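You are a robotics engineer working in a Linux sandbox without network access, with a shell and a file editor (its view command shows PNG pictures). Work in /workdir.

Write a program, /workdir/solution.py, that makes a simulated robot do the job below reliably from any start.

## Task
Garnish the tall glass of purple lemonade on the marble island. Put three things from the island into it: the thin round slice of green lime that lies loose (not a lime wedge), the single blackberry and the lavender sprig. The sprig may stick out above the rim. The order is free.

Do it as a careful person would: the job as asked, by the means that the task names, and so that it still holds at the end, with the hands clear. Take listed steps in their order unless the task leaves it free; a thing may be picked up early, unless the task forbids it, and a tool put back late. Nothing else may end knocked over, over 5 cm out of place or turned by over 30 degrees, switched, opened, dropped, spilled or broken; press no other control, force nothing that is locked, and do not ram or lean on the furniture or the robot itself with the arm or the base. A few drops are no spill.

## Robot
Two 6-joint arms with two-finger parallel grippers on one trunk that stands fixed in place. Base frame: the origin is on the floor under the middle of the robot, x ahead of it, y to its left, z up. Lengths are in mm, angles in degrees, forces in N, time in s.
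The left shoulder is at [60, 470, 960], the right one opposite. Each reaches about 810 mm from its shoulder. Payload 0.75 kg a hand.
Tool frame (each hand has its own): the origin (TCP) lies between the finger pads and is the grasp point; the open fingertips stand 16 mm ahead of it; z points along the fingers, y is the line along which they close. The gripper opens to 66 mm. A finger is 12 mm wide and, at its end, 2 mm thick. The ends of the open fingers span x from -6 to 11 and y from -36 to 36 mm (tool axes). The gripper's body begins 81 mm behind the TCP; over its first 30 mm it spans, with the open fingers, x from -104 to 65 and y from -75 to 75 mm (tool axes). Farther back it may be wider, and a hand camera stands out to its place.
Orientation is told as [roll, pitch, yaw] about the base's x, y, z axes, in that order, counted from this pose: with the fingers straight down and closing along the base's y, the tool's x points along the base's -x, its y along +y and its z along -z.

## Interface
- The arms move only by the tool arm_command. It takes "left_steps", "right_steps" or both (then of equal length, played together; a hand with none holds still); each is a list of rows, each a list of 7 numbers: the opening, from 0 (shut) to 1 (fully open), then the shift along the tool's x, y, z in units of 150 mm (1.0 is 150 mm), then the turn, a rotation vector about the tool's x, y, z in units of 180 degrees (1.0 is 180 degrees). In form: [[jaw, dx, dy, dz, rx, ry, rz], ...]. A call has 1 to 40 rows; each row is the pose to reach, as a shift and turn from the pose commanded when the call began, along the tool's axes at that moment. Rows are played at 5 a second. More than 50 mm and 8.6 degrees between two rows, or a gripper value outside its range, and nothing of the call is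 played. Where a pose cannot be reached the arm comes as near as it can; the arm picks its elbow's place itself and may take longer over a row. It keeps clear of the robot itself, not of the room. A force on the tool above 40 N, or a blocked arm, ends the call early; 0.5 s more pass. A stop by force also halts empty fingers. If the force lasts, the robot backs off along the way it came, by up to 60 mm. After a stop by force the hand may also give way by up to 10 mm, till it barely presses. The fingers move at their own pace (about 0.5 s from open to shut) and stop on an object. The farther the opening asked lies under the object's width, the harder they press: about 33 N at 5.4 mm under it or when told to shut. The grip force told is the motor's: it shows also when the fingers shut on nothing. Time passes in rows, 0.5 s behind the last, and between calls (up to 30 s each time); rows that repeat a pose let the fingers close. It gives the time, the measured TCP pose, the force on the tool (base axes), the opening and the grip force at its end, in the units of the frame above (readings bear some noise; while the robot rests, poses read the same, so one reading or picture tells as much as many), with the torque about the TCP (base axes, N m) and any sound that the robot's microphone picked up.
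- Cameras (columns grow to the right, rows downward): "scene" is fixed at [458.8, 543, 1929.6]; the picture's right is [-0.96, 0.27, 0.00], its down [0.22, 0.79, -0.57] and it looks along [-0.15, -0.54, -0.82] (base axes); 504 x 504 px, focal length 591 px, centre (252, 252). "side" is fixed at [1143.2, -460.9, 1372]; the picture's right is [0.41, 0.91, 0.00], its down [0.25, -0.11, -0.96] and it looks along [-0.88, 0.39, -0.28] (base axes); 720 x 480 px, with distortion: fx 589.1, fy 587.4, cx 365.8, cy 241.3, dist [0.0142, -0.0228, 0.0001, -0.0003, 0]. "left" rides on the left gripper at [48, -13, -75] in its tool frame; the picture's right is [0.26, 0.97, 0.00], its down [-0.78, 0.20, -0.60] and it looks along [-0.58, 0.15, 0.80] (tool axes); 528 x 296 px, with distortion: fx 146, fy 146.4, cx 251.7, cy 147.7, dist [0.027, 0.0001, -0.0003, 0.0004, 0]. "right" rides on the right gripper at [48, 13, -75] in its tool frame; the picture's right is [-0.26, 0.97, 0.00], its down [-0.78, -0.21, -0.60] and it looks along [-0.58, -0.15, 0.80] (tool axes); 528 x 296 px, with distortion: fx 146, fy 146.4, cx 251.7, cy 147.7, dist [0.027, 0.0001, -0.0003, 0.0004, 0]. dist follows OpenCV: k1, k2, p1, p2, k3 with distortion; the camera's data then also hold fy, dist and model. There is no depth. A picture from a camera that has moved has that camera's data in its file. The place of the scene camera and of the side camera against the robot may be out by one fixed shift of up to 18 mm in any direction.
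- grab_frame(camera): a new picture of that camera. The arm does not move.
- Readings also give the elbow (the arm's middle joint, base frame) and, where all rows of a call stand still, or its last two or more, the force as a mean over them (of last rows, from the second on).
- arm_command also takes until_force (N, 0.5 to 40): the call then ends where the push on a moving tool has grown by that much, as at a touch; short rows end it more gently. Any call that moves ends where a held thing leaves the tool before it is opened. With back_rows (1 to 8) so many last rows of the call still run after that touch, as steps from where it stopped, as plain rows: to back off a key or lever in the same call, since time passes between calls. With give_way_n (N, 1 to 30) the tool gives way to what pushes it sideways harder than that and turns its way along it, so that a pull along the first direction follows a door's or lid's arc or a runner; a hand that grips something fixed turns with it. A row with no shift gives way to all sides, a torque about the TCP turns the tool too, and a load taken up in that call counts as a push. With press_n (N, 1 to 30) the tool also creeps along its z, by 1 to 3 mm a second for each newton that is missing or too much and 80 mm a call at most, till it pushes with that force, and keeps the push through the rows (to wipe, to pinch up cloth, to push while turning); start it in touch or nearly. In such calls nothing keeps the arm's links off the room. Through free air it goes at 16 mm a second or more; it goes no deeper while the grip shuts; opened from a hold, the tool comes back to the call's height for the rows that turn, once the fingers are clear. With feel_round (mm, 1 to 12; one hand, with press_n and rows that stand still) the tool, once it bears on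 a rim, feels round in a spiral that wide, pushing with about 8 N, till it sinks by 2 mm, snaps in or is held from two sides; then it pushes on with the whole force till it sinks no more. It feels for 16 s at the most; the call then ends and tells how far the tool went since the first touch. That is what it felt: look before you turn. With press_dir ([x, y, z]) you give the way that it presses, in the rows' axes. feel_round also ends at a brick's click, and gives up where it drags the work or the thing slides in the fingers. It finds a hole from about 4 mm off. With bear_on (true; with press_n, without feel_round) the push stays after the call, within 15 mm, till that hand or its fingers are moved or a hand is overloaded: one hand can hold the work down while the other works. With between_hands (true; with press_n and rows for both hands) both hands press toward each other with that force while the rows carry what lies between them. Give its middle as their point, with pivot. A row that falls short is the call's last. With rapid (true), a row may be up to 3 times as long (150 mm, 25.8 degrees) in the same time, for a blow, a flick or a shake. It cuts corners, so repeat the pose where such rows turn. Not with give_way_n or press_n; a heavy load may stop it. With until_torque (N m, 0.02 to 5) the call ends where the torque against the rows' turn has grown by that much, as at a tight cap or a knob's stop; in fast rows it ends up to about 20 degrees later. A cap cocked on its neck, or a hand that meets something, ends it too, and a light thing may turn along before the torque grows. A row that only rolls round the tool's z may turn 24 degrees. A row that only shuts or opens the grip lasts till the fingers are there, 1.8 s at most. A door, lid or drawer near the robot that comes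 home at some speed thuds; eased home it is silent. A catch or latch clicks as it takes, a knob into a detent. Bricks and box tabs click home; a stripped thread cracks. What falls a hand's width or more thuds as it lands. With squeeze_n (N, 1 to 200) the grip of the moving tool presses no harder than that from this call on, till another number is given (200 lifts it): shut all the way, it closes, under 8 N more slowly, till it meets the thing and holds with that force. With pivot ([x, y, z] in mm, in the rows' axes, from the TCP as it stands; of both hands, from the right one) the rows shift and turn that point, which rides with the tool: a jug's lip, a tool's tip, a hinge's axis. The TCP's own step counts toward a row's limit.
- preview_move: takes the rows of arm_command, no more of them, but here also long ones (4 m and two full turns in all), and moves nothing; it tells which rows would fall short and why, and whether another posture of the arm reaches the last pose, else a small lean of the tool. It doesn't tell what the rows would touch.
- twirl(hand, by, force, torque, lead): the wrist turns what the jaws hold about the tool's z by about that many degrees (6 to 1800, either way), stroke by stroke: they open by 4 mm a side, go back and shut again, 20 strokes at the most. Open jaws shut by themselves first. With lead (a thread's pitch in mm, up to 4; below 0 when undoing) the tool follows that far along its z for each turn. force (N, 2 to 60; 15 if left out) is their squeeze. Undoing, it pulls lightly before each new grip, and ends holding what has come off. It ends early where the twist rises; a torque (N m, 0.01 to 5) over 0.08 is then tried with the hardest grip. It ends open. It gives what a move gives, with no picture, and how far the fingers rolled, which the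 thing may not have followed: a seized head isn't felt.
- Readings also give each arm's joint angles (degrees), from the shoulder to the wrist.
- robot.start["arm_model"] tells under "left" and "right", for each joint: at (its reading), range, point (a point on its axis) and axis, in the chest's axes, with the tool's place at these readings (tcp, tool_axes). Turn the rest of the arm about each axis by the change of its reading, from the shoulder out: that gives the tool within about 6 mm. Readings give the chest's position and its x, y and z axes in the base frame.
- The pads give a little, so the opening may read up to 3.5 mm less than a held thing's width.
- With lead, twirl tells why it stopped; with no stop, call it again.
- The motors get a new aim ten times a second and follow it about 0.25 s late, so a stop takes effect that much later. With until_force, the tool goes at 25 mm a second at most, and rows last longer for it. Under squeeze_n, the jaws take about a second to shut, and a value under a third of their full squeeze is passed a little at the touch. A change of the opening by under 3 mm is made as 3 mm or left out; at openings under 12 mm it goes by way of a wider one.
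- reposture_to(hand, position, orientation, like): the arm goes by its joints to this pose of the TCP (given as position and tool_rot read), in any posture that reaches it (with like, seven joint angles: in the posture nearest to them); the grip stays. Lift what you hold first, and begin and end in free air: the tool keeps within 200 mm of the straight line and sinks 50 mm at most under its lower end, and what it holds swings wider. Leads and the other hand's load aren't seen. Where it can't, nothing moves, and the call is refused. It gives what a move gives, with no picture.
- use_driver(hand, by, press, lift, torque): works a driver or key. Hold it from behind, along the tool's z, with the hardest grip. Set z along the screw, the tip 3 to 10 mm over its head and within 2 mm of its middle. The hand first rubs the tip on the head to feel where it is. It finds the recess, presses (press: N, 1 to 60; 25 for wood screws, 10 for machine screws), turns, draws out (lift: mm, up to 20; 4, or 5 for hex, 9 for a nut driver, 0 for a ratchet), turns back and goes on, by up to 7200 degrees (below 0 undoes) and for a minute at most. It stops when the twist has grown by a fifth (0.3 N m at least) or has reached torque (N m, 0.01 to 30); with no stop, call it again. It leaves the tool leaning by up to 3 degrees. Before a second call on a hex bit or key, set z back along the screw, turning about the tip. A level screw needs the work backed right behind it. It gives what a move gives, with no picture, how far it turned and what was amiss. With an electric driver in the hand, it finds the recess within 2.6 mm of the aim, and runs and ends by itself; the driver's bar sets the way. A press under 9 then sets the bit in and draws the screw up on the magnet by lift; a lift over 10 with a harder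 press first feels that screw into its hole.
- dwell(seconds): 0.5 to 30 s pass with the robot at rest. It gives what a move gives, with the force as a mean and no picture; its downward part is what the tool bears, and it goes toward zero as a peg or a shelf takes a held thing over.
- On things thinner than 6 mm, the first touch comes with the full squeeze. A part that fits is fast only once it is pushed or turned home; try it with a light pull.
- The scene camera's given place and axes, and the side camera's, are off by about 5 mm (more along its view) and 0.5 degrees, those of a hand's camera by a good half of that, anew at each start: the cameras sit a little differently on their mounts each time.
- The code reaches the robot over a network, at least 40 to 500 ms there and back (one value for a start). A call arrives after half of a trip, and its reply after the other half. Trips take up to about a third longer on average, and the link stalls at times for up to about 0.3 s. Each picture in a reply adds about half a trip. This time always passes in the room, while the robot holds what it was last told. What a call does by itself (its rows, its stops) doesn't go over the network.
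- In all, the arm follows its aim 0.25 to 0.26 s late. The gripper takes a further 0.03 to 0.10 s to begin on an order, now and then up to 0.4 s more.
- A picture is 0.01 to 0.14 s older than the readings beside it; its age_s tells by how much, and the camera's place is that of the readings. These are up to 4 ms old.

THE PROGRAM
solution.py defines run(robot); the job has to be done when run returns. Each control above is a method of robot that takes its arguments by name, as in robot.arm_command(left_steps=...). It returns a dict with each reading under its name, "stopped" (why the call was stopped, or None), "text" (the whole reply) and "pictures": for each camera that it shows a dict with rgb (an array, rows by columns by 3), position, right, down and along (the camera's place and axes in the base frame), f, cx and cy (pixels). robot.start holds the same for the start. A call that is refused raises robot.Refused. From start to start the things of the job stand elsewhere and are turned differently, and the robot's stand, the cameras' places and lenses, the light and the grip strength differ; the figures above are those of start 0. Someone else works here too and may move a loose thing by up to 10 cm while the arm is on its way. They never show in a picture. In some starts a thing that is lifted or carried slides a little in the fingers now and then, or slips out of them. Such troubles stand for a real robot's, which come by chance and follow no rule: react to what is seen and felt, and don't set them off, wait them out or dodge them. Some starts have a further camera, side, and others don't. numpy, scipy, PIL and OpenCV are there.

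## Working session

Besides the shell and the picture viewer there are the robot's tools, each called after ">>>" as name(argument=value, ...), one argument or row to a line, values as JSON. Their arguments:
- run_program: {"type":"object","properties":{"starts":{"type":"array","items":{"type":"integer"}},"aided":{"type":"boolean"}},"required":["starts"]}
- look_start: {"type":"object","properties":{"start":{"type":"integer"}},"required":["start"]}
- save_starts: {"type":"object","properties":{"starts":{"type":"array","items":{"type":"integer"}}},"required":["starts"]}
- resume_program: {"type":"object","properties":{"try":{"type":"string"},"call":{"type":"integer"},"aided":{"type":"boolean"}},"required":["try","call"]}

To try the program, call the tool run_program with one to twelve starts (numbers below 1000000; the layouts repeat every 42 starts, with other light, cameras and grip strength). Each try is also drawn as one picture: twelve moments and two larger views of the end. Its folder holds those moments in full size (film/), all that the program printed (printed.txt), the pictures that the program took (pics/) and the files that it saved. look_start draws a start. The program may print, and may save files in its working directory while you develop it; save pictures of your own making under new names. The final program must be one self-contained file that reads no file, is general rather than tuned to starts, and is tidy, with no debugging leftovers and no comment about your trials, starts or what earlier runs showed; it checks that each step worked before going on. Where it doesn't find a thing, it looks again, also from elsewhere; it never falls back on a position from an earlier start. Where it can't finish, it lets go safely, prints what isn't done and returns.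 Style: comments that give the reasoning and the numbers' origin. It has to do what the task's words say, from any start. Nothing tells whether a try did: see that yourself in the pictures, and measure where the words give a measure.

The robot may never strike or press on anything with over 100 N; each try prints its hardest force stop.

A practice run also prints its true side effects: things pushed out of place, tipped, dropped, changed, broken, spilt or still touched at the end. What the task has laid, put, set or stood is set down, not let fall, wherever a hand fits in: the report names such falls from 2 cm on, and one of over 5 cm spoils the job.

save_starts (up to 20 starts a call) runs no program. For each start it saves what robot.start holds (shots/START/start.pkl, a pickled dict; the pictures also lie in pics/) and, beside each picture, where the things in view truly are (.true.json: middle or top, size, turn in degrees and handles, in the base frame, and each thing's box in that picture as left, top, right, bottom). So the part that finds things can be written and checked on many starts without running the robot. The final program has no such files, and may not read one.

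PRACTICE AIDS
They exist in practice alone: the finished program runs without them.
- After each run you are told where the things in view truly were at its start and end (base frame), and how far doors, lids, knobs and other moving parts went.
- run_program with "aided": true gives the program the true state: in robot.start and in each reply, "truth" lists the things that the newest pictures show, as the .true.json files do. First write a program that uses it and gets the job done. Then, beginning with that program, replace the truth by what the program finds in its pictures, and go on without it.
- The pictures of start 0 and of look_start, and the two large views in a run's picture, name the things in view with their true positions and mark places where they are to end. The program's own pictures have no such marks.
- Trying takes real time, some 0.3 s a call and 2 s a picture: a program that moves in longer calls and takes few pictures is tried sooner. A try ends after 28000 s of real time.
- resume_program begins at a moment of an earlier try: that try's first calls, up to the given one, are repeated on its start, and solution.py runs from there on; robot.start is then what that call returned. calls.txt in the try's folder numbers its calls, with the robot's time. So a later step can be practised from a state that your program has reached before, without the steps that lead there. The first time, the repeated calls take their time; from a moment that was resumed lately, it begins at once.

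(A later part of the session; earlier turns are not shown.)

```bash
cd /workdir; cat src/p1.py
```

```text
"""Garnish the tall glass of lemonade with the blackberry, the lime slice and the lavender sprig.

Both hand cameras first survey the island. The arms' readings are off by degrees, so the things'
places and the arms' errors are fitted together to all that the cameras saw. Then one hand works
while the other watches the glass. Each thing is seen anew from close by before it is gripped,
and the glass before anything is lowered into it. A step that fails is repeated after a new look.

Lengths are in mm and angles in degrees, in the base frame unless a comment says otherwise.
"""
import cv2
import numpy as np
from scipy import ndimage
from scipy.optimize import least_squares
from scipy.spatial.transform import Rotation
import pickle, time  #D
LOG = []  #D
def dbg(*a):  #D
    with open('dbg.txt', 'a') as f: print(*a, file=f)  #D
def truth(r): return {t['name']: t for t in r.get('truth', [])}  #D
NAME = {'berry': 'blackberry', 'lime': 'lime slice', 'sprig': 'lavender sprig', 'glass': 'tall cocktail glass'}  #D
np.set_printoptions(precision=1, suppress=True, linewidth=220)  #D


class Setback(Exception):
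    """A step did not work, so the job has to look again and repeat it."""


# ---------------------------------------------------------------------------------------------
# The arms
# ---------------------------------------------------------------------------------------------

# Links and joint ranges as in robot.start["arm_model"], without its third joint, which never
# moves. The right arm mirrors the left one, so the same angles give mirrored poses.
X, Y, Z = 0, 1, 2
UP = np.array([0., 0., 1.])
DOWN = np.diag([-1., 1., -1.])
SHOULDER = {'left': np.array([60., 470., 960.]), 'right': np.array([60., -470., 960.])}
SPIN = {'left': -1., 'right': 1.}
UPPER_ARM, FOREARM, HAND, KINK = 305.9, 300., 199.7, 11.31
FULL_OPENING = 66.
# Poses are planned 8 degrees inside the joints' ranges. The wrist stays bent by 18 degrees or
# more: a straight wrist would have to spin to follow even a small turn of the tool.
LOWEST = np.array([-167, -96, 20, -167, 18, -167])
HIGHEST = np.array([167, 62, 170, 167, 118, 167])
# Drawn back over the robot's own deck, with the fingers well above everything on the island.
PARKED = np.array([0., -35., 100., 0., 100., 0.])


def turn(axis, degrees):
    """Rotation matrices about one of the three axes."""
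    a = np.radians(degrees)
    i, j = (axis + 1) % 3, (axis + 2) % 3
    m = np.zeros(np.shape(a) + (3, 3))
    m[..., axis, axis] = 1
    m[..., i, i] = m[..., j, j] = np.cos(a)
    m[..., j, i], m[..., i, j] = np.sin(a), -np.sin(a)
    return m


def flip(m):
    return np.swapaxes(m, -1, -2)


def norm(v):
    return np.linalg.norm(v, axis=-1)


def unit(v):
    return v / norm(v)[..., None]


def bearing(v):
    return np.degrees(np.arctan2(v[..., Y], v[..., X]))


def combinations(*choices):
    """Every combination of the choices, as one flat array for each of them."""
    return [a.ravel().astype(float) for a in np.meshgrid(*choices)]


def frame(first, second):
    """Axes with x along the first direction and y toward the second."""
    x, second = np.broadcast_arrays(unit(first), second)
    z = unit(np.cross(x, second))
    return np.stack([x, np.cross(z, x), z], -1)


def aim(heading, pitch=0., roll=0.):
    """Tool axes with the fingers swung from straight down toward a heading, and then sideways."""
    return turn(Z, heading) @ turn(Y, -np.asarray(pitch, float)) @ turn(X, roll) @ DOWN


def forward(side, q):
    """The TCP, the tool's axes and the elbow for joint angles (any number of them at once)."""
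    q = np.moveaxis(np.asarray(q, float), -1, 0)
    s = SPIN[side]
    waist = turn(Z, s * q[0])
    elbow = SHOULDER[side] + UPPER_ARM * (waist @ turn(Y, q[1] + KINK))[..., Z]
    fore = waist @ turn(Y, q[1] + q[2])
    axes = fore @ turn(Z, s * q[3]) @ turn(Y, q[4]) @ turn(Z, s * q[5])
    return elbow + FOREARM * fore[..., Z] + HAND * axes[..., Z], axes, elbow


def inverse(side, p, axes):
    """Joint angles with the elbow up and the wrist bent forward; nan where out of reach."""
    s = SPIN[side]
    wrist = p - HAND * axes[..., Z] - SHOULDER[side]
    far = norm(wrist)
    far = np.where((far > 50) & (far < UPPER_ARM + FOREARM - 1), far, np.nan)
    lean = np.degrees(np.arccos(wrist[..., Z] / far))
    spread = UPPER_ARM ** 2 - FOREARM ** 2
    upper = lean - np.degrees(np.arccos((far ** 2 + spread) / (2 * UPPER_ARM * far)))
    fore = lean + np.degrees(np.arccos((far ** 2 - spread) / (2 * FOREARM * far)))
    m = flip(turn(Z, bearing(wrist)) @ turn(Y, fore)) @ axes
    return np.stack([s * bearing(wrist), upper - KINK, fore - upper + KINK, s * bearing(m[..., Z]),
                     np.degrees(np.arccos(np.clip(m[..., Z, Z], -1, 1))),
                     s * np.degrees(np.arctan2(m[..., Z, Y], -m[..., Z, X]))], -1)


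def reachable(q):
    return ((q > LOWEST) & (q < HIGHEST)).all(-1)


class Arm:
    """One arm, moved in true poses: its reading errors and its friction are made up for here."""

    def __init__(self, robot, side):
        self.robot, self.side = robot, side
        # Six joint offsets, the camera's shift on the hand and its tilt; World.adjust fits them.
        self.errors = np.zeros(12)
        # Where each joint comes to rest beyond its command, after falling and after rising angles.
        # Gravity makes it most at the shoulder and the elbow. Each move refines these values.
        self.lag = np.array([[.2, 1.5, .6, .2, .2, .2], [-.2, 0., -.3, -.2, -.2, -.2]])
        self.rising = np.ones(6, int)
        self.jaw, self.told, self.load = 1., None, None
        self.take(robot.start)

    def take(self, reply):
        self.joints = list(reply[self.side + '_joint angles'])
        self.read = np.delete(self.joints, 2)
        self.width = reply[self.side + '_grip_width']
        self.reply = reply  #D

    @property
    def q(self):
        return self.read + self.errors[:6]

    @property
    def pose(self):
        return forward(self.side, self.q)[:2]

    def cameras(self, views, errors=None):
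        """The true places and axes of this hand's camera when it took the views."""
        errors = self.errors if errors is None else errors
        p, axes, _ = forward(self.side, np.array([view.read for view in views]) + errors[:6])
        shifts = np.array([view.mount_place for view in views]) + errors[6:9]
        tilt = Rotation.from_rotvec(errors[9:], degrees=True).as_matrix()
        return p + (axes @ shifts[..., None])[..., 0], axes @ np.array([view.mount_axes for view in views]) @ tilt

    def commanded(self):
        """The pose that rows count from. No reading tells it, so it is set anew after each stop."""
        if self.told is None:
            p, axes, _ = forward(self.side, self.read - self.lag[self.rising, range(6)])
            rotation = Rotation.from_matrix(axes @ DOWN).as_euler('xyz', degrees=True)
            self.take(self.robot.reposture_to(hand=self.side, position=p.tolist(),
                                              orientation=rotation.tolist(), like=self.joints))
            self.told = p, axes
        return self.told

    def send(self, poses, **options):
        p0, axes0 = self.commanded()
        rows = [[self.jaw, *(axes0.T @ (p - p0) / 150).tolist(),
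                 *(Rotation.from_matrix(axes0.T @ axes).as_rotvec() / np.pi).tolist()] for p, axes in poses]
        self.told = None
        reply = self.robot.arm_command(**{self.side + '_steps': rows}, **options)
        self.take(reply)
        if reply['stopped']:
            dbg('STOP', reply['text'][:600])  #D
            raise Setback(f"the {self.side} arm stopped ({reply['stopped']})")
        self.told = poses[-1]

    def follow(self, path):
        """Go through true joint angles, commanding each joint farther by what it will lag."""
        if not np.isfinite(path).all():
            raise Setback(f'the {self.side} arm cannot reach that far')
        self.commanded()
        last, poses, run = self.q, [], np.zeros(6)
        for q in path:
            step = q - last
            rising = np.where(np.abs(step) > .02, step > 0, self.rising)
            run = np.where(rising == self.rising, run, 0) + np.abs(step)
            self.rising, last = rising, q
            poses.append(forward(self.side, q - self.errors[:6] - self.lag[rising, range(6)])[:2])
        poses.append(poses[-1])
        for k in range(0, len(poses), 40):
            self.send(poses[k:k + 40])
        # Only a joint that has run some way in one direction shows its lag.
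        j = np.nonzero(run > .6)[0]
        self.lag[self.rising[j], j] += .6 * np.clip((self.q - last)[j], -1, 1)
        dbg('  ', self.side, 'to', forward(self.side, last)[0], 'err', self.pose[0] - forward(self.side, last)[0], 'q', self.q.round(), 'w', self.width, 'F', self.reply[self.side + '_ft_force'], 't', self.reply['t'])  #D
        if norm(self.pose[0] - forward(self.side, last)[0]) > 25:
            raise Setback(f'the {self.side} arm did not get where it was sent')

    def line(self, p, axes=None, step=20.):
        """Move the TCP straight, by so many mm (and 4 degrees at most) a row."""
        p0, axes0 = self.pose
        spin = np.zeros(3) if axes is None else Rotation.from_matrix(axes0.T @ axes).as_rotvec()
        n = int(np.ceil(max(norm(p - p0) / step, np.degrees(norm(spin)) / 4, 1)))
        t = np.arange(1, n + 1)[:, None] / n
        self.follow(inverse(self.side, p0 + t * (p - p0), axes0 @ Rotation.from_rotvec(t * spin).as_matrix()))

    def swing(self, *goals):
        """Move straight in joint angles from goal to goal. Rows of 22 mm and 5 degrees leave room,
        within the limits of 50 mm and 8.6 degrees, for the jump that a change of lag adds."""
        path = [self.q]
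        for goal in goals:
            start = path[-1]
            p, axes, _ = forward(self.side, np.linspace(start, goal, 31))
            turns = np.degrees(Rotation.from_matrix(flip(axes[:-1]) @ axes[1:]).magnitude())
            n = max(30 * norm(np.diff(p, axis=0)).max() / 22, 30 * turns.max() / 5, np.abs(goal - start).max() / 7, 1)
            path += list(np.linspace(start, goal, int(np.ceil(n)) + 1)[1:])
        self.follow(np.array(path[1:]))

    def grip(self, width, rows=3, **options):
        self.jaw = float(np.clip(width / FULL_OPENING, 0, 1))
        self.send([self.commanded()] * rows, **options)
        dbg('   grip', width, '->', self.width, self.reply[self.side + '_grasp_force'], self.pose[0])  #D

    def relax(self):
        """Command the middle of the joints' friction, where the tool neither moves nor presses."""
        self.send([forward(self.side, self.read - self.lag.mean(0))[:2]] * 2)

    def nudge(self, shift):
        """Shift the command alone; within the joints' friction that changes only how the tool bears."""
        p, axes = self.commanded()
        self.send([(p + shift, axes)] * 2)
```

```bash
cd /workdir; cat src/p2.py
```

```text
# ---------------------------------------------------------------------------------------------
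# Finding things in a hand camera's picture
# ---------------------------------------------------------------------------------------------

# Heights of the marble, of the glass's rim, and of the top and the bottom of its lemonade.
TABLE, RIM, SURFACE, BOTTOM = 915., 1073., 1053., 930.
# The height of the point by which each thing is told, and how far it may differ from that. The
# sprig is told by its flower head, which may stand off the marble or droop over the edge.
HEIGHT = {'berry': 925.5, 'lime': 920., 'sprig': 924., 'glass': 1020.}
HEIGHT_SPREAD = {'berry': 1., 'lime': .7, 'sprig': 12., 'glass': 3.}
# Pictures are redrawn on a level map of all that the arms reach, at the small things' height.
# There a thing has its true size and shape, from wherever it was seen.
CELL = 1.5
MAP = np.stack(np.meshgrid(np.arange(180, 760, CELL), np.arange(-660, 660, CELL), 922., indexing='ij'),
               -1)[:, :, 0].astype(np.float32)
# Corners of a finger in the tool frame, with y counted from its pad: it hides that much.
FINGER = np.array([(-3, 0, 17), (10, 0, 17), (10, 3, 17), (24, 26, -30), (27, 27, -47), (-28, 0, -80), (20, 44, -78)])
# The flower head is 52 mm long, and the stem goes on for 150 mm from its base.
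HEAD, STEM = 52., 150.


class View:
    """A picture. Its camera's place is kept as the hand's posture, so that it can be corrected."""

    def __init__(self, picture, arm):
        self.arm, self.read, self.rgb = arm, arm.read, picture['rgb']
        self.focal = np.array([picture['f'], picture.get('fy', picture['f'])])
        self.centre = np.array([picture['cx'], picture['cy']])
        self.k1, self.k2 = (float(k) for k in picture.get('dist', (0, 0))[:2])
        p, axes, _ = forward(arm.side, arm.read)
        u, _, v = np.linalg.svd(np.array([picture['right'], picture['down'], picture['along']], float).T)
        self.mount_place, self.mount_axes = (np.array(picture['position']) - p) @ axes, axes.T @ u @ v
        self.correct()
        hidden = np.zeros(self.rgb.shape[:2], np.uint8)
        for side in (-1, 1):
            corners = ((FINGER + [0, arm.width / 2, 0]) * [1, side, 1] - self.mount_place) @ self.mount_axes
            outline = corners[:, :2] / np.maximum(corners[:, 2:], 3) * self.focal + self.centre
            cv2.fillConvexPoly(hidden, cv2.convexHull(outline.astype(np.int32)), 1)
        self.free = 1 - cv2.dilate(hidden, np.ones((7, 7), np.uint8))
        self.white = self.marble()

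    def correct(self):
        (self.place,), (self.axes,) = self.arm.cameras([self])

    def lens(self, flat):
        r2 = (flat * flat).sum(-1, keepdims=True)
        return 1 + self.k1 * r2 + self.k2 * r2 * r2

    def pixels(self, points):
        local = (points - self.place.astype(points.dtype)) @ self.axes.astype(points.dtype)
        flat = np.clip(local[..., :2] / np.maximum(local[..., 2:], 1e-3), -4, 4)
        return (flat * self.lens(flat) * self.focal + self.centre).astype(np.float32)

    def rays(self):
        """The direction of every pixel."""
        v, u = np.indices(self.free.shape)
        flat = bent = (np.dstack([u, v]) - self.centre) / self.focal
        for _ in range(6):
            flat = bent / self.lens(flat)
        return unit(np.dstack([flat, np.ones(u.shape)])) @ self.axes.T

    def sample(self, image, points):
        """What an image of this view holds at a two-dimensional array of points."""
        return cv2.remap(image, self.pixels(points), None, cv2.INTER_LINEAR)

    def marble(self):
        """The colour of the marble, the commonest pale thing along the island's front. Colours
        are counted against it, which takes out the light and the camera's cast."""
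        cells = MAP[65:300:6, 100:-100:6]
        rgb = self.sample(self.rgb, cells)[self.sample(self.free, cells) > 0].astype(np.float32)
        rgb = rgb[(rgb.min(1) > .65 * rgb.max(1)) & (rgb.mean(1) > 60) & (rgb.max(1) < 252)]
        if len(rgb) < 30:
            return np.full(3, 170, np.float32)
        return np.median(rgb[rgb.mean(1) >= np.percentile(rgb.mean(1), 40)], 0)

    def colour(self):
        return cv2.GaussianBlur(self.rgb / self.white, (0, 0), .6)


class Sighting:
    """The direction in which a view shows a thing, and how well (0 to 1) it looked like it."""

    def __init__(self, view, kind, point, quality, ends=None):
        self.view, self.kind, self.quality = view, kind, quality
        self.ray = unit(point - view.place) @ view.axes
        self.plane = None if ends is None else unit(np.cross(*(ends - view.place))) @ view.axes

    @property
    def direction(self):
        return self.view.axes @ self.ray

    def at_height(self, z):
        return self.view.place + self.direction * (z - self.view.place[Z]) / self.direction[Z]

    def miss(self, point):
        return norm(np.cross(point - self.view.place, self.direction))


def tints(colour):
    """Lightness, and how purple (lemonade), blue (lavender), green (lime) and marble-like it is."""
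    r, g, b = np.moveaxis(colour, -1, 0)
    light = (r + g + b) / 3
    scale = light + .15  # the constant keeps the grain of dark pixels from counting as colour
    purple = (np.minimum(r, b) - g) / scale
    blue = (b - np.maximum(r, g)) / scale
    green = (g - b - 3 * np.maximum(r - g, 0)) / scale  # wood and lemons have more red than green
    grey = (colour.max(-1) - colour.min(-1)) / scale < .2
    return light, purple, blue, green, grey & (light > .4)


def ramp(value, low, high):
    return np.clip((value - low) / (high - low), 0, 1)


def blobs(evidence, floor, least, most):
    """Patches of least to most cells. Each is cut at half its own strength, where a blurred edge lies."""
    labels, _ = ndimage.label(evidence > floor)
    for k, box in enumerate(ndimage.find_objects(labels), 1):
        patch = labels[box] == k
        if patch.sum() < least:
            continue
        strength = np.percentile(evidence[box][patch], 85)
        patch = ndimage.binary_fill_holes(patch & (evidence[box] > strength / 2))
        if least <= patch.sum() <= most:
            yield np.argwhere(patch) + [box[0].start, box[1].start], strength


def find_garnish(view):
    """Sightings of the berry, the lime slice and the sprig's flower head."""
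    light, purple, blue, green, marble = tints(view.sample(view.colour(), MAP))
    sight = MAP - view.place.astype(np.float32)
    far = norm(sight)
    steepness = -sight[..., Z] / far
    # Beyond 600 mm, or seen flatter than 24 degrees, a berry is too few pixels to tell.
    seen = (view.sample(view.free, MAP) > 0) & (far < 600) & (steepness > .4)
    around = cv2.morphologyEx(light * seen, cv2.MORPH_CLOSE, np.ones((41, 41), np.uint8))
    dark = (1 - light / np.maximum(around, .3)) * seen
    found = []
    # The berry is a black ball of 22 mm, the slice a green disc of 40 by 8 mm. Each has to fill its
    # outline and have bare marble all round, which rules out the wedges and whatever lies in a dish.
    for kind, evidence, floor in (('berry', dark, .3), ('lime', green * seen, .1)):
        for cells, strength in blobs(evidence, floor, 80, 1100):
            middle = cells.mean(0)
            i, j = np.round(middle).astype(int)
            steep, along = max(steepness[i, j], .4), unit(sight[i, j, :2])
            radii = (11 / steep, 11) if kind == 'berry' else (20 + 4 * np.sqrt(1 - steep ** 2) / steep, 20)
            to_radii = np.array([along, [-along[1], along[0]]]).T * CELL / radii
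            box = np.s_[max(i - 40, 0):min(i + 41, len(MAP)), max(j - 40, 0):min(j + 41, len(MAP[0]))]
            out = norm((np.moveaxis(np.mgrid[box], 0, -1) - middle) @ to_radii)
            ring = (out > 1.4) & (out < 2) & seen[box]
            if not seen[box][out < 1.15].all() or not ring.any():
                continue
            shared = (norm((cells - middle) @ to_radii) < 1).sum()
            quality = shared / (len(cells) + (out < 1).sum() - shared) * marble[box][ring].mean()
            quality *= ramp(strength, .5, .7) if kind == 'berry' else ramp(strength, .1, .14)
            found.append(Sighting(view, kind, MAP[0, 0] + [*middle * CELL, 0], quality))
    # The flower head is a blue-violet bar of 52 by 14 mm; the lemonade is as red as it is blue.
    violet = cv2.GaussianBlur(np.minimum(blue, .3) * (blue > purple) * seen, (0, 0), 1.5)
    inside = cv2.erode(seen.astype(np.uint8), np.ones((5, 5), np.uint8), borderValue=0)
    for cells, strength in blobs(violet, .04, 100, 1200):
        middle = cells.mean(0)
        _, spread, lines = np.linalg.svd(cells - middle, full_matrices=False)
        length, breadth = spread * CELL * np.sqrt(12 / len(cells))
        quality = np.exp(-(np.log(length / HEAD) / .5) ** 2 - (np.log(breadth / 14) / .8) ** 2)
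        centre, half = MAP[0, 0] + [*middle * CELL, 0], np.r_[lines[0], 0] * length / 2
        if inside[tuple(cells.T)].all():
            found.append(Sighting(view, 'sprig', centre, quality * ramp(strength, .04, .11),
                                  np.array([centre - half, centre + half])))
    return [sighting for sighting in found if sighting.quality > .25]


def find_glass(view):
    """Sightings of the glass: the outline of its lemonade, a cone of 25 to 32 mm radius, is fitted
    to each large purple patch."""
    _, purple, blue, green, _ = tints(view.colour())
    rays = view.rays()
    # What the floating slice covers tells nothing about the outline.
    covered = cv2.dilate((green > .05).astype(np.uint8), np.ones((5, 5), np.uint8))
    usable = (view.free > covered) & (rays[..., Z] < -.1)
    slopes = rays[..., :2] / np.minimum(rays[..., 2:], -.1)
    evidence = np.clip(purple * (purple > blue), 0, .16) * usable
    found = []
    for cells, strength in blobs(cv2.GaussianBlur(evidence, (0, 0), 1), .05, 150, 40000):
        guess = view.place[:2] + slopes[tuple(cells.T)].mean(0) * (1000 - view.place[Z])
        if not (250 < guess[X] < 750 and abs(guess[Y]) < 500):
            continue
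        near = np.zeros_like(view.free)
        near[tuple(cells.T)] = 1
        near = (cv2.dilate(near, np.ones((25, 25), np.uint8)) > 0) & usable
        every = max(near.sum() // 4000, 1)
        slope, shown = slopes[near][::every], ramp(evidence[near][::every], 0, .8 * strength)
        blur = 1.4 * norm(np.r_[guess, 1000] - view.place) / view.focal[0]

        def misfit(centre):
            away = centre - view.place[:2]
            z = np.clip(view.place[Z] + slope @ away / (norm(slope) ** 2 + 1e-9), BOTTOM, SURFACE)
            gap = norm(slope * (z - view.place[Z])[:, None] - away) - np.interp(z, (BOTTOM, SURFACE), (25, 32))
            return .5 - .5 * np.tanh(gap / blur) - shown

        fit = least_squares(misfit, guess, x_scale=10, max_nfev=25)
        match = np.minimum(fit.fun + shown, shown).sum() / np.maximum(fit.fun + shown, shown).sum()
        ring = 32 * turn(Z, np.arange(0, 360, 45))[..., X]
        in_view = view.sample(view.free, np.array([ring + [*fit.x, z] for z in (BOTTOM, 990, SURFACE)])).mean()
        sighting = Sighting(view, 'glass', np.r_[fit.x, HEIGHT['glass']], ramp(match, .55, .8))
        # From steeper than 53 degrees the glass's wall mirrors the marble and hides the lemonade.
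        if sighting.quality > .25 and in_view > .6 and sighting.direction[Z] > -.8:
            found.append(sighting)
    return found


def greenness(view):
    r, g, b = np.moveaxis(view.colour(), -1, 0)
    return g - (r + b) / 2


def trace_stem(witnesses, base, axis):
    """The end of the stem that leaves base roughly along axis, and each witness's support (0 to 1).

    A witness is a view, how much greener each pixel is than without the sprig, and the pose
    (origin, axes) that base and axis are given in. All gently bowed curves are tried, on a 3 mm grid
    that reaches 72 mm to each side; the one that is green in most views wins.
    """
    axes = frame(axis, np.eye(3)[np.argmin(np.abs(axis))])
    lengths, offsets = np.arange(15, STEM - 9, 5), np.arange(-72, 73, 3)
    points = base + np.stack(np.meshgrid(lengths, offsets, offsets, indexing='ij'), -1) @ axes.T
    votes = []
    for view, greener, origin, turned in witnesses:
        # A stem one pixel wide is about 0.05 greener than what lies behind it.
        evidence = cv2.GaussianBlur(ramp(greener, .01, .06).astype(np.float32) * view.free, (0, 0), 1)
        votes.append(view.sample(evidence, (origin + points @ turned.T).reshape(len(lengths), -1, 3)))
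    votes = np.reshape(votes, (len(witnesses),) + points.shape[:3])
    t = lengths / lengths[-1]
    end, bow = combinations(np.arange(len(offsets)) - len(offsets) // 2, np.arange(-4, 5))
    curves = np.round(end[:, None] * t + bow[:, None] * 4 * t * (1 - t)).astype(int)
    curves = np.clip(curves + len(offsets) // 2, 0, len(offsets) - 1)
    total = sum(layer[cells][:, cells] for layer, cells in zip(votes.mean(0), curves.T))
    i, j = np.unravel_index(total.argmax(), total.shape)
    tip = base + STEM * unit(points[-1, curves[i, -1], curves[j, -1]] - base)
    return tip, votes[:, range(len(lengths)), curves[i], curves[j]].mean(1)
```

```bash
cd /workdir; cat src/p3.py
```

```text
# ---------------------------------------------------------------------------------------------
# Where things are
# ---------------------------------------------------------------------------------------------

# How well a picture tells each thing's middle: an angle (about half a pixel), and a length for
# how lopsided its outline is.
SHARPNESS = {'berry': (.12, .5), 'lime': (.12, .5), 'sprig': (.2, 1.5), 'glass': (.25, 1.5)}
# How large Arm.errors may be. The task gives 2 to 6 degrees for the hand, most of it from the wrist,
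# and a good 2.5 mm and 0.25 degrees for the camera's mount.
ERROR_SPREAD = np.array([1., .5, .7, 3., 1.5, 2.6, 2.5, 2.5, 2.5, .25, .25, .25])


class Track:
    """The sightings of one thing at one place. A thing that has moved gets a new track."""

    def __init__(self, kind):
        self.kind, self.sightings, self.point, self.there = kind, [], None, True

    @property
    def weight(self):
        return sum(sighting.quality ** 2 for sighting in self.sightings)

    def add(self, sighting, slack):
        """The point is the one nearest to all rays, each good to slack mm, and to its usual height."""
        self.sightings.append(sighting)
        normal = np.outer(UP, UP) * (slack / HEIGHT_SPREAD[self.kind]) ** 2
        pull = normal @ UP * HEIGHT[self.kind]
        for each in self.sightings:
            across = each.quality * (np.eye(3) - np.outer(each.direction, each.direction))
            normal, pull = normal + across, pull + across @ each.view.place
        self.point = np.linalg.solve(normal, pull)


class World:
    """What the cameras have seen, and the room that this leaves to the arms."""

    def __init__(self, robot):
        self.robot = robot
        self.arms = [Arm(robot, 'left'), Arm(robot, 'right')]
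        self.sightings, self.tracks = [], []
        # The glass's first place tells where the island stands; its latest, what to keep clear of.
        self.island = self.glass = None
        self.sprig_in_glass = False

    def other(self, arm):
        return self.arms[arm is self.arms[0]]

    def picture(self, arm):
        reply = self.robot.grab_frame(camera=arm.side)
        LOG.append(dict(r=reply, arm=arm.side, q=arm.read, w=arm.width, errors=arm.errors, other=self.other(arm).q))  #D
        return View(reply['pictures'][arm.side], arm)

    def collect(self, view):
        found = find_garnish(view) + find_glass(view)
        self.sightings += found
        dbg('   pic', len(LOG) - 1, view.arm.side, [(s.kind, round(float(s.quality), 2), s.at_height(HEIGHT[s.kind])[:2].round().tolist()) for s in found])  #D
        return found

    def file(self, sightings, gate):
        """Give each sighting to the nearest track within the gate, or else to a new one."""
        for sighting in sorted(sightings, key=lambda s: -s.quality):
            # A flower head's middle is vaguer than the others, and its height is not known.
            reach = gate + 10 * (sighting.kind == 'sprig')
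            near = [t for t in self.tracks if t.there and t.kind == sighting.kind and sighting.miss(t.point) < reach]
            if not near:
                near = [Track(sighting.kind)]
                self.tracks += near
            max(near, key=lambda t: t.weight).add(sighting, gate / 4)

    def adjust(self):
        """Fit both arms' errors and all tracks' points to the sightings, robustly."""
        tracks = [t for t in self.tracks if t.weight > 1]
        seen = [(s, k) for k, t in enumerate(tracks) for s in t.sightings]
        heights, spreads = (np.array([table[t.kind] for t in tracks]) for table in (HEIGHT, HEIGHT_SPREAD))
        groups = []
        for arm in self.arms:
            own = [(s, k) for s, k in seen if s.view.arm is arm]
            angle, length = np.reshape([SHARPNESS[s.kind] for s, _ in own], (-1, 2)).T
            far = np.array([norm(tracks[k].point - s.view.place) for s, k in own])
            trust = np.array([s.quality for s, _ in own]) / np.hypot(np.radians(angle), length / far)
            groups.append((arm, [s.view for s, _ in own], [k for _, k in own], [s.ray for s, _ in own], trust))
        # A joint error shows less at the fingers than its size suggests: the task puts them only some
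        # millimetres off. This posture has them on the marble in front of the arm.
        working = np.array([0., 12., 128., 0., 30., 0.])

        def misfit(values):
            points = values[24:].reshape(-1, 3)
            parts = [(points[:, Z] - heights) / spreads]
            for errors, (arm, views, which, rays, trust) in zip(values[:24].reshape(2, 12), groups):
                fingers = forward(arm.side, working + errors[:6])[0] - forward(arm.side, working)[0]
                parts += [errors / ERROR_SPREAD, fingers / (2.5, 6, 2.5)]
                if views:
                    places, axes = arm.cameras(views, errors)
                    expected = (unit(points[which] - places)[:, None] @ axes)[:, 0]
                    parts.append(((expected - rays) * trust[:, None]).ravel())
            return np.concatenate(parts)

        start = np.concatenate([arm.errors for arm in self.arms] + [t.point for t in tracks])
        fit = least_squares(misfit, start, loss='soft_l1', f_scale=1.5, x_scale='jac', ftol=1e-4, max_nfev=40)
        for arm, errors in zip(self.arms, fit.x[:24].reshape(2, 12)):
            arm.errors = errors
        for track, point in zip(tracks, fit.x[24:].reshape(-1, 3)):
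            track.point = point
        for view in {s.view for s in self.sightings}:
            view.correct()
        self.rms = np.sqrt(np.mean(fit.fun ** 2))  #D

    def calibrate(self):
        """Sort the first sightings into tracks. Raw readings put a thing up to 70 mm off; each fit
        allows a narrower gate, and the last one parts a thing's places if it was moved meanwhile."""
        for gate in (70, 25, 10):
            self.tracks = []
            self.file(self.sightings, gate)
            self.adjust()
        self.note_glass()

    def note_glass(self):
        track = self.best('glass')
        if track is not None:
            self.glass = track.point
            if self.island is None:
                self.island = track.point

    def look(self, arm):
        """Take a picture and learn from it; gives the view."""
        view = self.picture(arm)
        self.file(self.collect(view), 10)
        self.adjust()
        view.correct()
        self.note_glass()
        return view

    def best(self, kind):
        """The best supported place of a thing that no closer look has ruled out."""
        tracks = [t for t in self.tracks if t.there and t.kind == kind and t.weight > .2]
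        if kind != 'glass' and self.glass is not None:
            tracks = [t for t in tracks if norm((t.point - self.glass)[:2]) > 40]
        return max(tracks, key=lambda t: t.weight, default=None)

    def forget(self, kind):
        for track in self.tracks:
            track.there &= track.kind != kind

    def glass_gap(self, points):
        """How far points are from the glass (80 mm across, its wall 5 mm thick) and from what is in it."""
        if self.glass is None:
            return points[..., Z] - RIM
        out, z = norm(points[..., :2] - self.glass[:2]), points[..., Z]
        if self.sprig_in_glass:
            return box_gap(out - 75, z - RIM - 60)
        return np.minimum(box_gap(np.abs(out - 37.5) - 2.5, z - RIM), box_gap(out - 35, z - SURFACE))

    def crockery_gap(self, points):
        """How far points are from the parts of the island that its other things stand on: the dishes
        and the board behind the glass, the shaker tins at the left end, the teapots at the right."""
        if self.island is None:
            return np.inf
        x, y, z = np.moveaxis(points - self.island * [1, 1, 0], -1, 0)
        return np.minimum.reduce([box_gap(100 - x, z - 1010), box_gap(-135 - x, 405 - y, z - 1095),
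                                  box_gap(110 - x, y + 370, z - 1160)])

    def clearance(self, arm, q, width=None, gripping=None, loaded=True, crockery=True):
        """The least gap between the arm at these joint angles and all else. When it is gripping a
        thing, that thing does not count, nor does the other arm (it makes way), nor the marble for
        the fingers."""
        shape = hand_shape(arm.width if width is None else width)
        if loaded and arm.load:
            shape = np.vstack([shape, arm.load.shape])
        points, radii = spheres(arm.side, q, shape)
        # The hand stays ahead of the shoulders, where the robot's own mast is not in its way.
        above, ahead = points[..., Z] - TABLE, points[..., X] - SHOULDER[arm.side][X]
        ahead[..., len(shape):] = np.inf
        if gripping:
            above[..., :FINGER_POINTS] = np.inf
        gaps = [self.glass_gap(points), above, ahead]
        if crockery:
            gaps.append(self.crockery_gap(points))
        for kind, radius, top in (('berry', 12, 939), ('lime', 20, 923), ('sprig', 28, 935)):
            track = self.best(kind)
            if kind != gripping and track is not None and track.weight > 1:
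                gaps.append(box_gap(norm(points[..., :2] - track.point[:2]) - radius, points[..., Z] - top))
        if not gripping:
            other = self.other(arm)
            rough = np.vstack([ROUGH_HAND, other.load.shape]) if other.load else ROUGH_HAND
            gaps += [norm(points - centre) - radius for centre, radius in zip(*spheres(other.side, other.q, rough))]
        return (np.min(np.broadcast_arrays(*gaps), 0) - radii).min(-1)


def box_gap(*outside):
    """The distance from a solid, given how far outside of each of its faces the points lie."""
    outside = np.array(outside)
    return np.sqrt((np.maximum(outside, 0) ** 2).sum(0)) + np.minimum(outside.max(0), 0)


def hand_shape(width):
    """The hand as spheres (x, y, z, radius) in the tool frame: the edges of the fingers, which
    widen toward their roots, then the gripper's body, its bracket and the camera."""
    fingers = [(x, side * (width / 2 + y), 16 - back, 0) for back in (0, 5, 10, 16, 23, 31, 40, 51, 63, 80)
               for x in (-2 - .33 * back, 9 + .29 * back) for y in (0, 2 + .38 * back) for side in (-1, 1)]
    body = [(x, y, z, 8) for x in (-34, -3, 28, 59) for y in (-69, -35, 0, 35, 69) for z in (-88, -128)]
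    bracket = [(x, y, z, 8) for x in (-104, -70) for y in (-22, 22) for z in (-88, -128)]
    camera = [(x, y, -77, 8) for x in (36, 60) for y in (-28, 0, 28)]
    return np.array(fingers + body + bracket + camera + [(0, 0, -160, 42)])


FINGER_POINTS = 80
# The same in three spheres, which is enough to keep the hands apart.
ROUGH_HAND = np.array([(0, 0, -12, 45), (0, 0, -60, 72), (-10, 0, -115, 105)], float)


def spheres(side, q, shape):
    """The centres and radii of a hand's spheres and of five more along its forearm."""
    p, axes, elbow = forward(side, q)
    wrist = p - HAND * axes[..., Z]
    forearm = wrist[..., None, :] + np.linspace(0, 1, 5)[:, None] * (elbow - wrist)[..., None, :]
    hand = p[..., None, :] + shape[:, :3] @ flip(axes)
    return np.concatenate([hand, forearm], -2), np.r_[shape[:, 3], [42] * 5]
```

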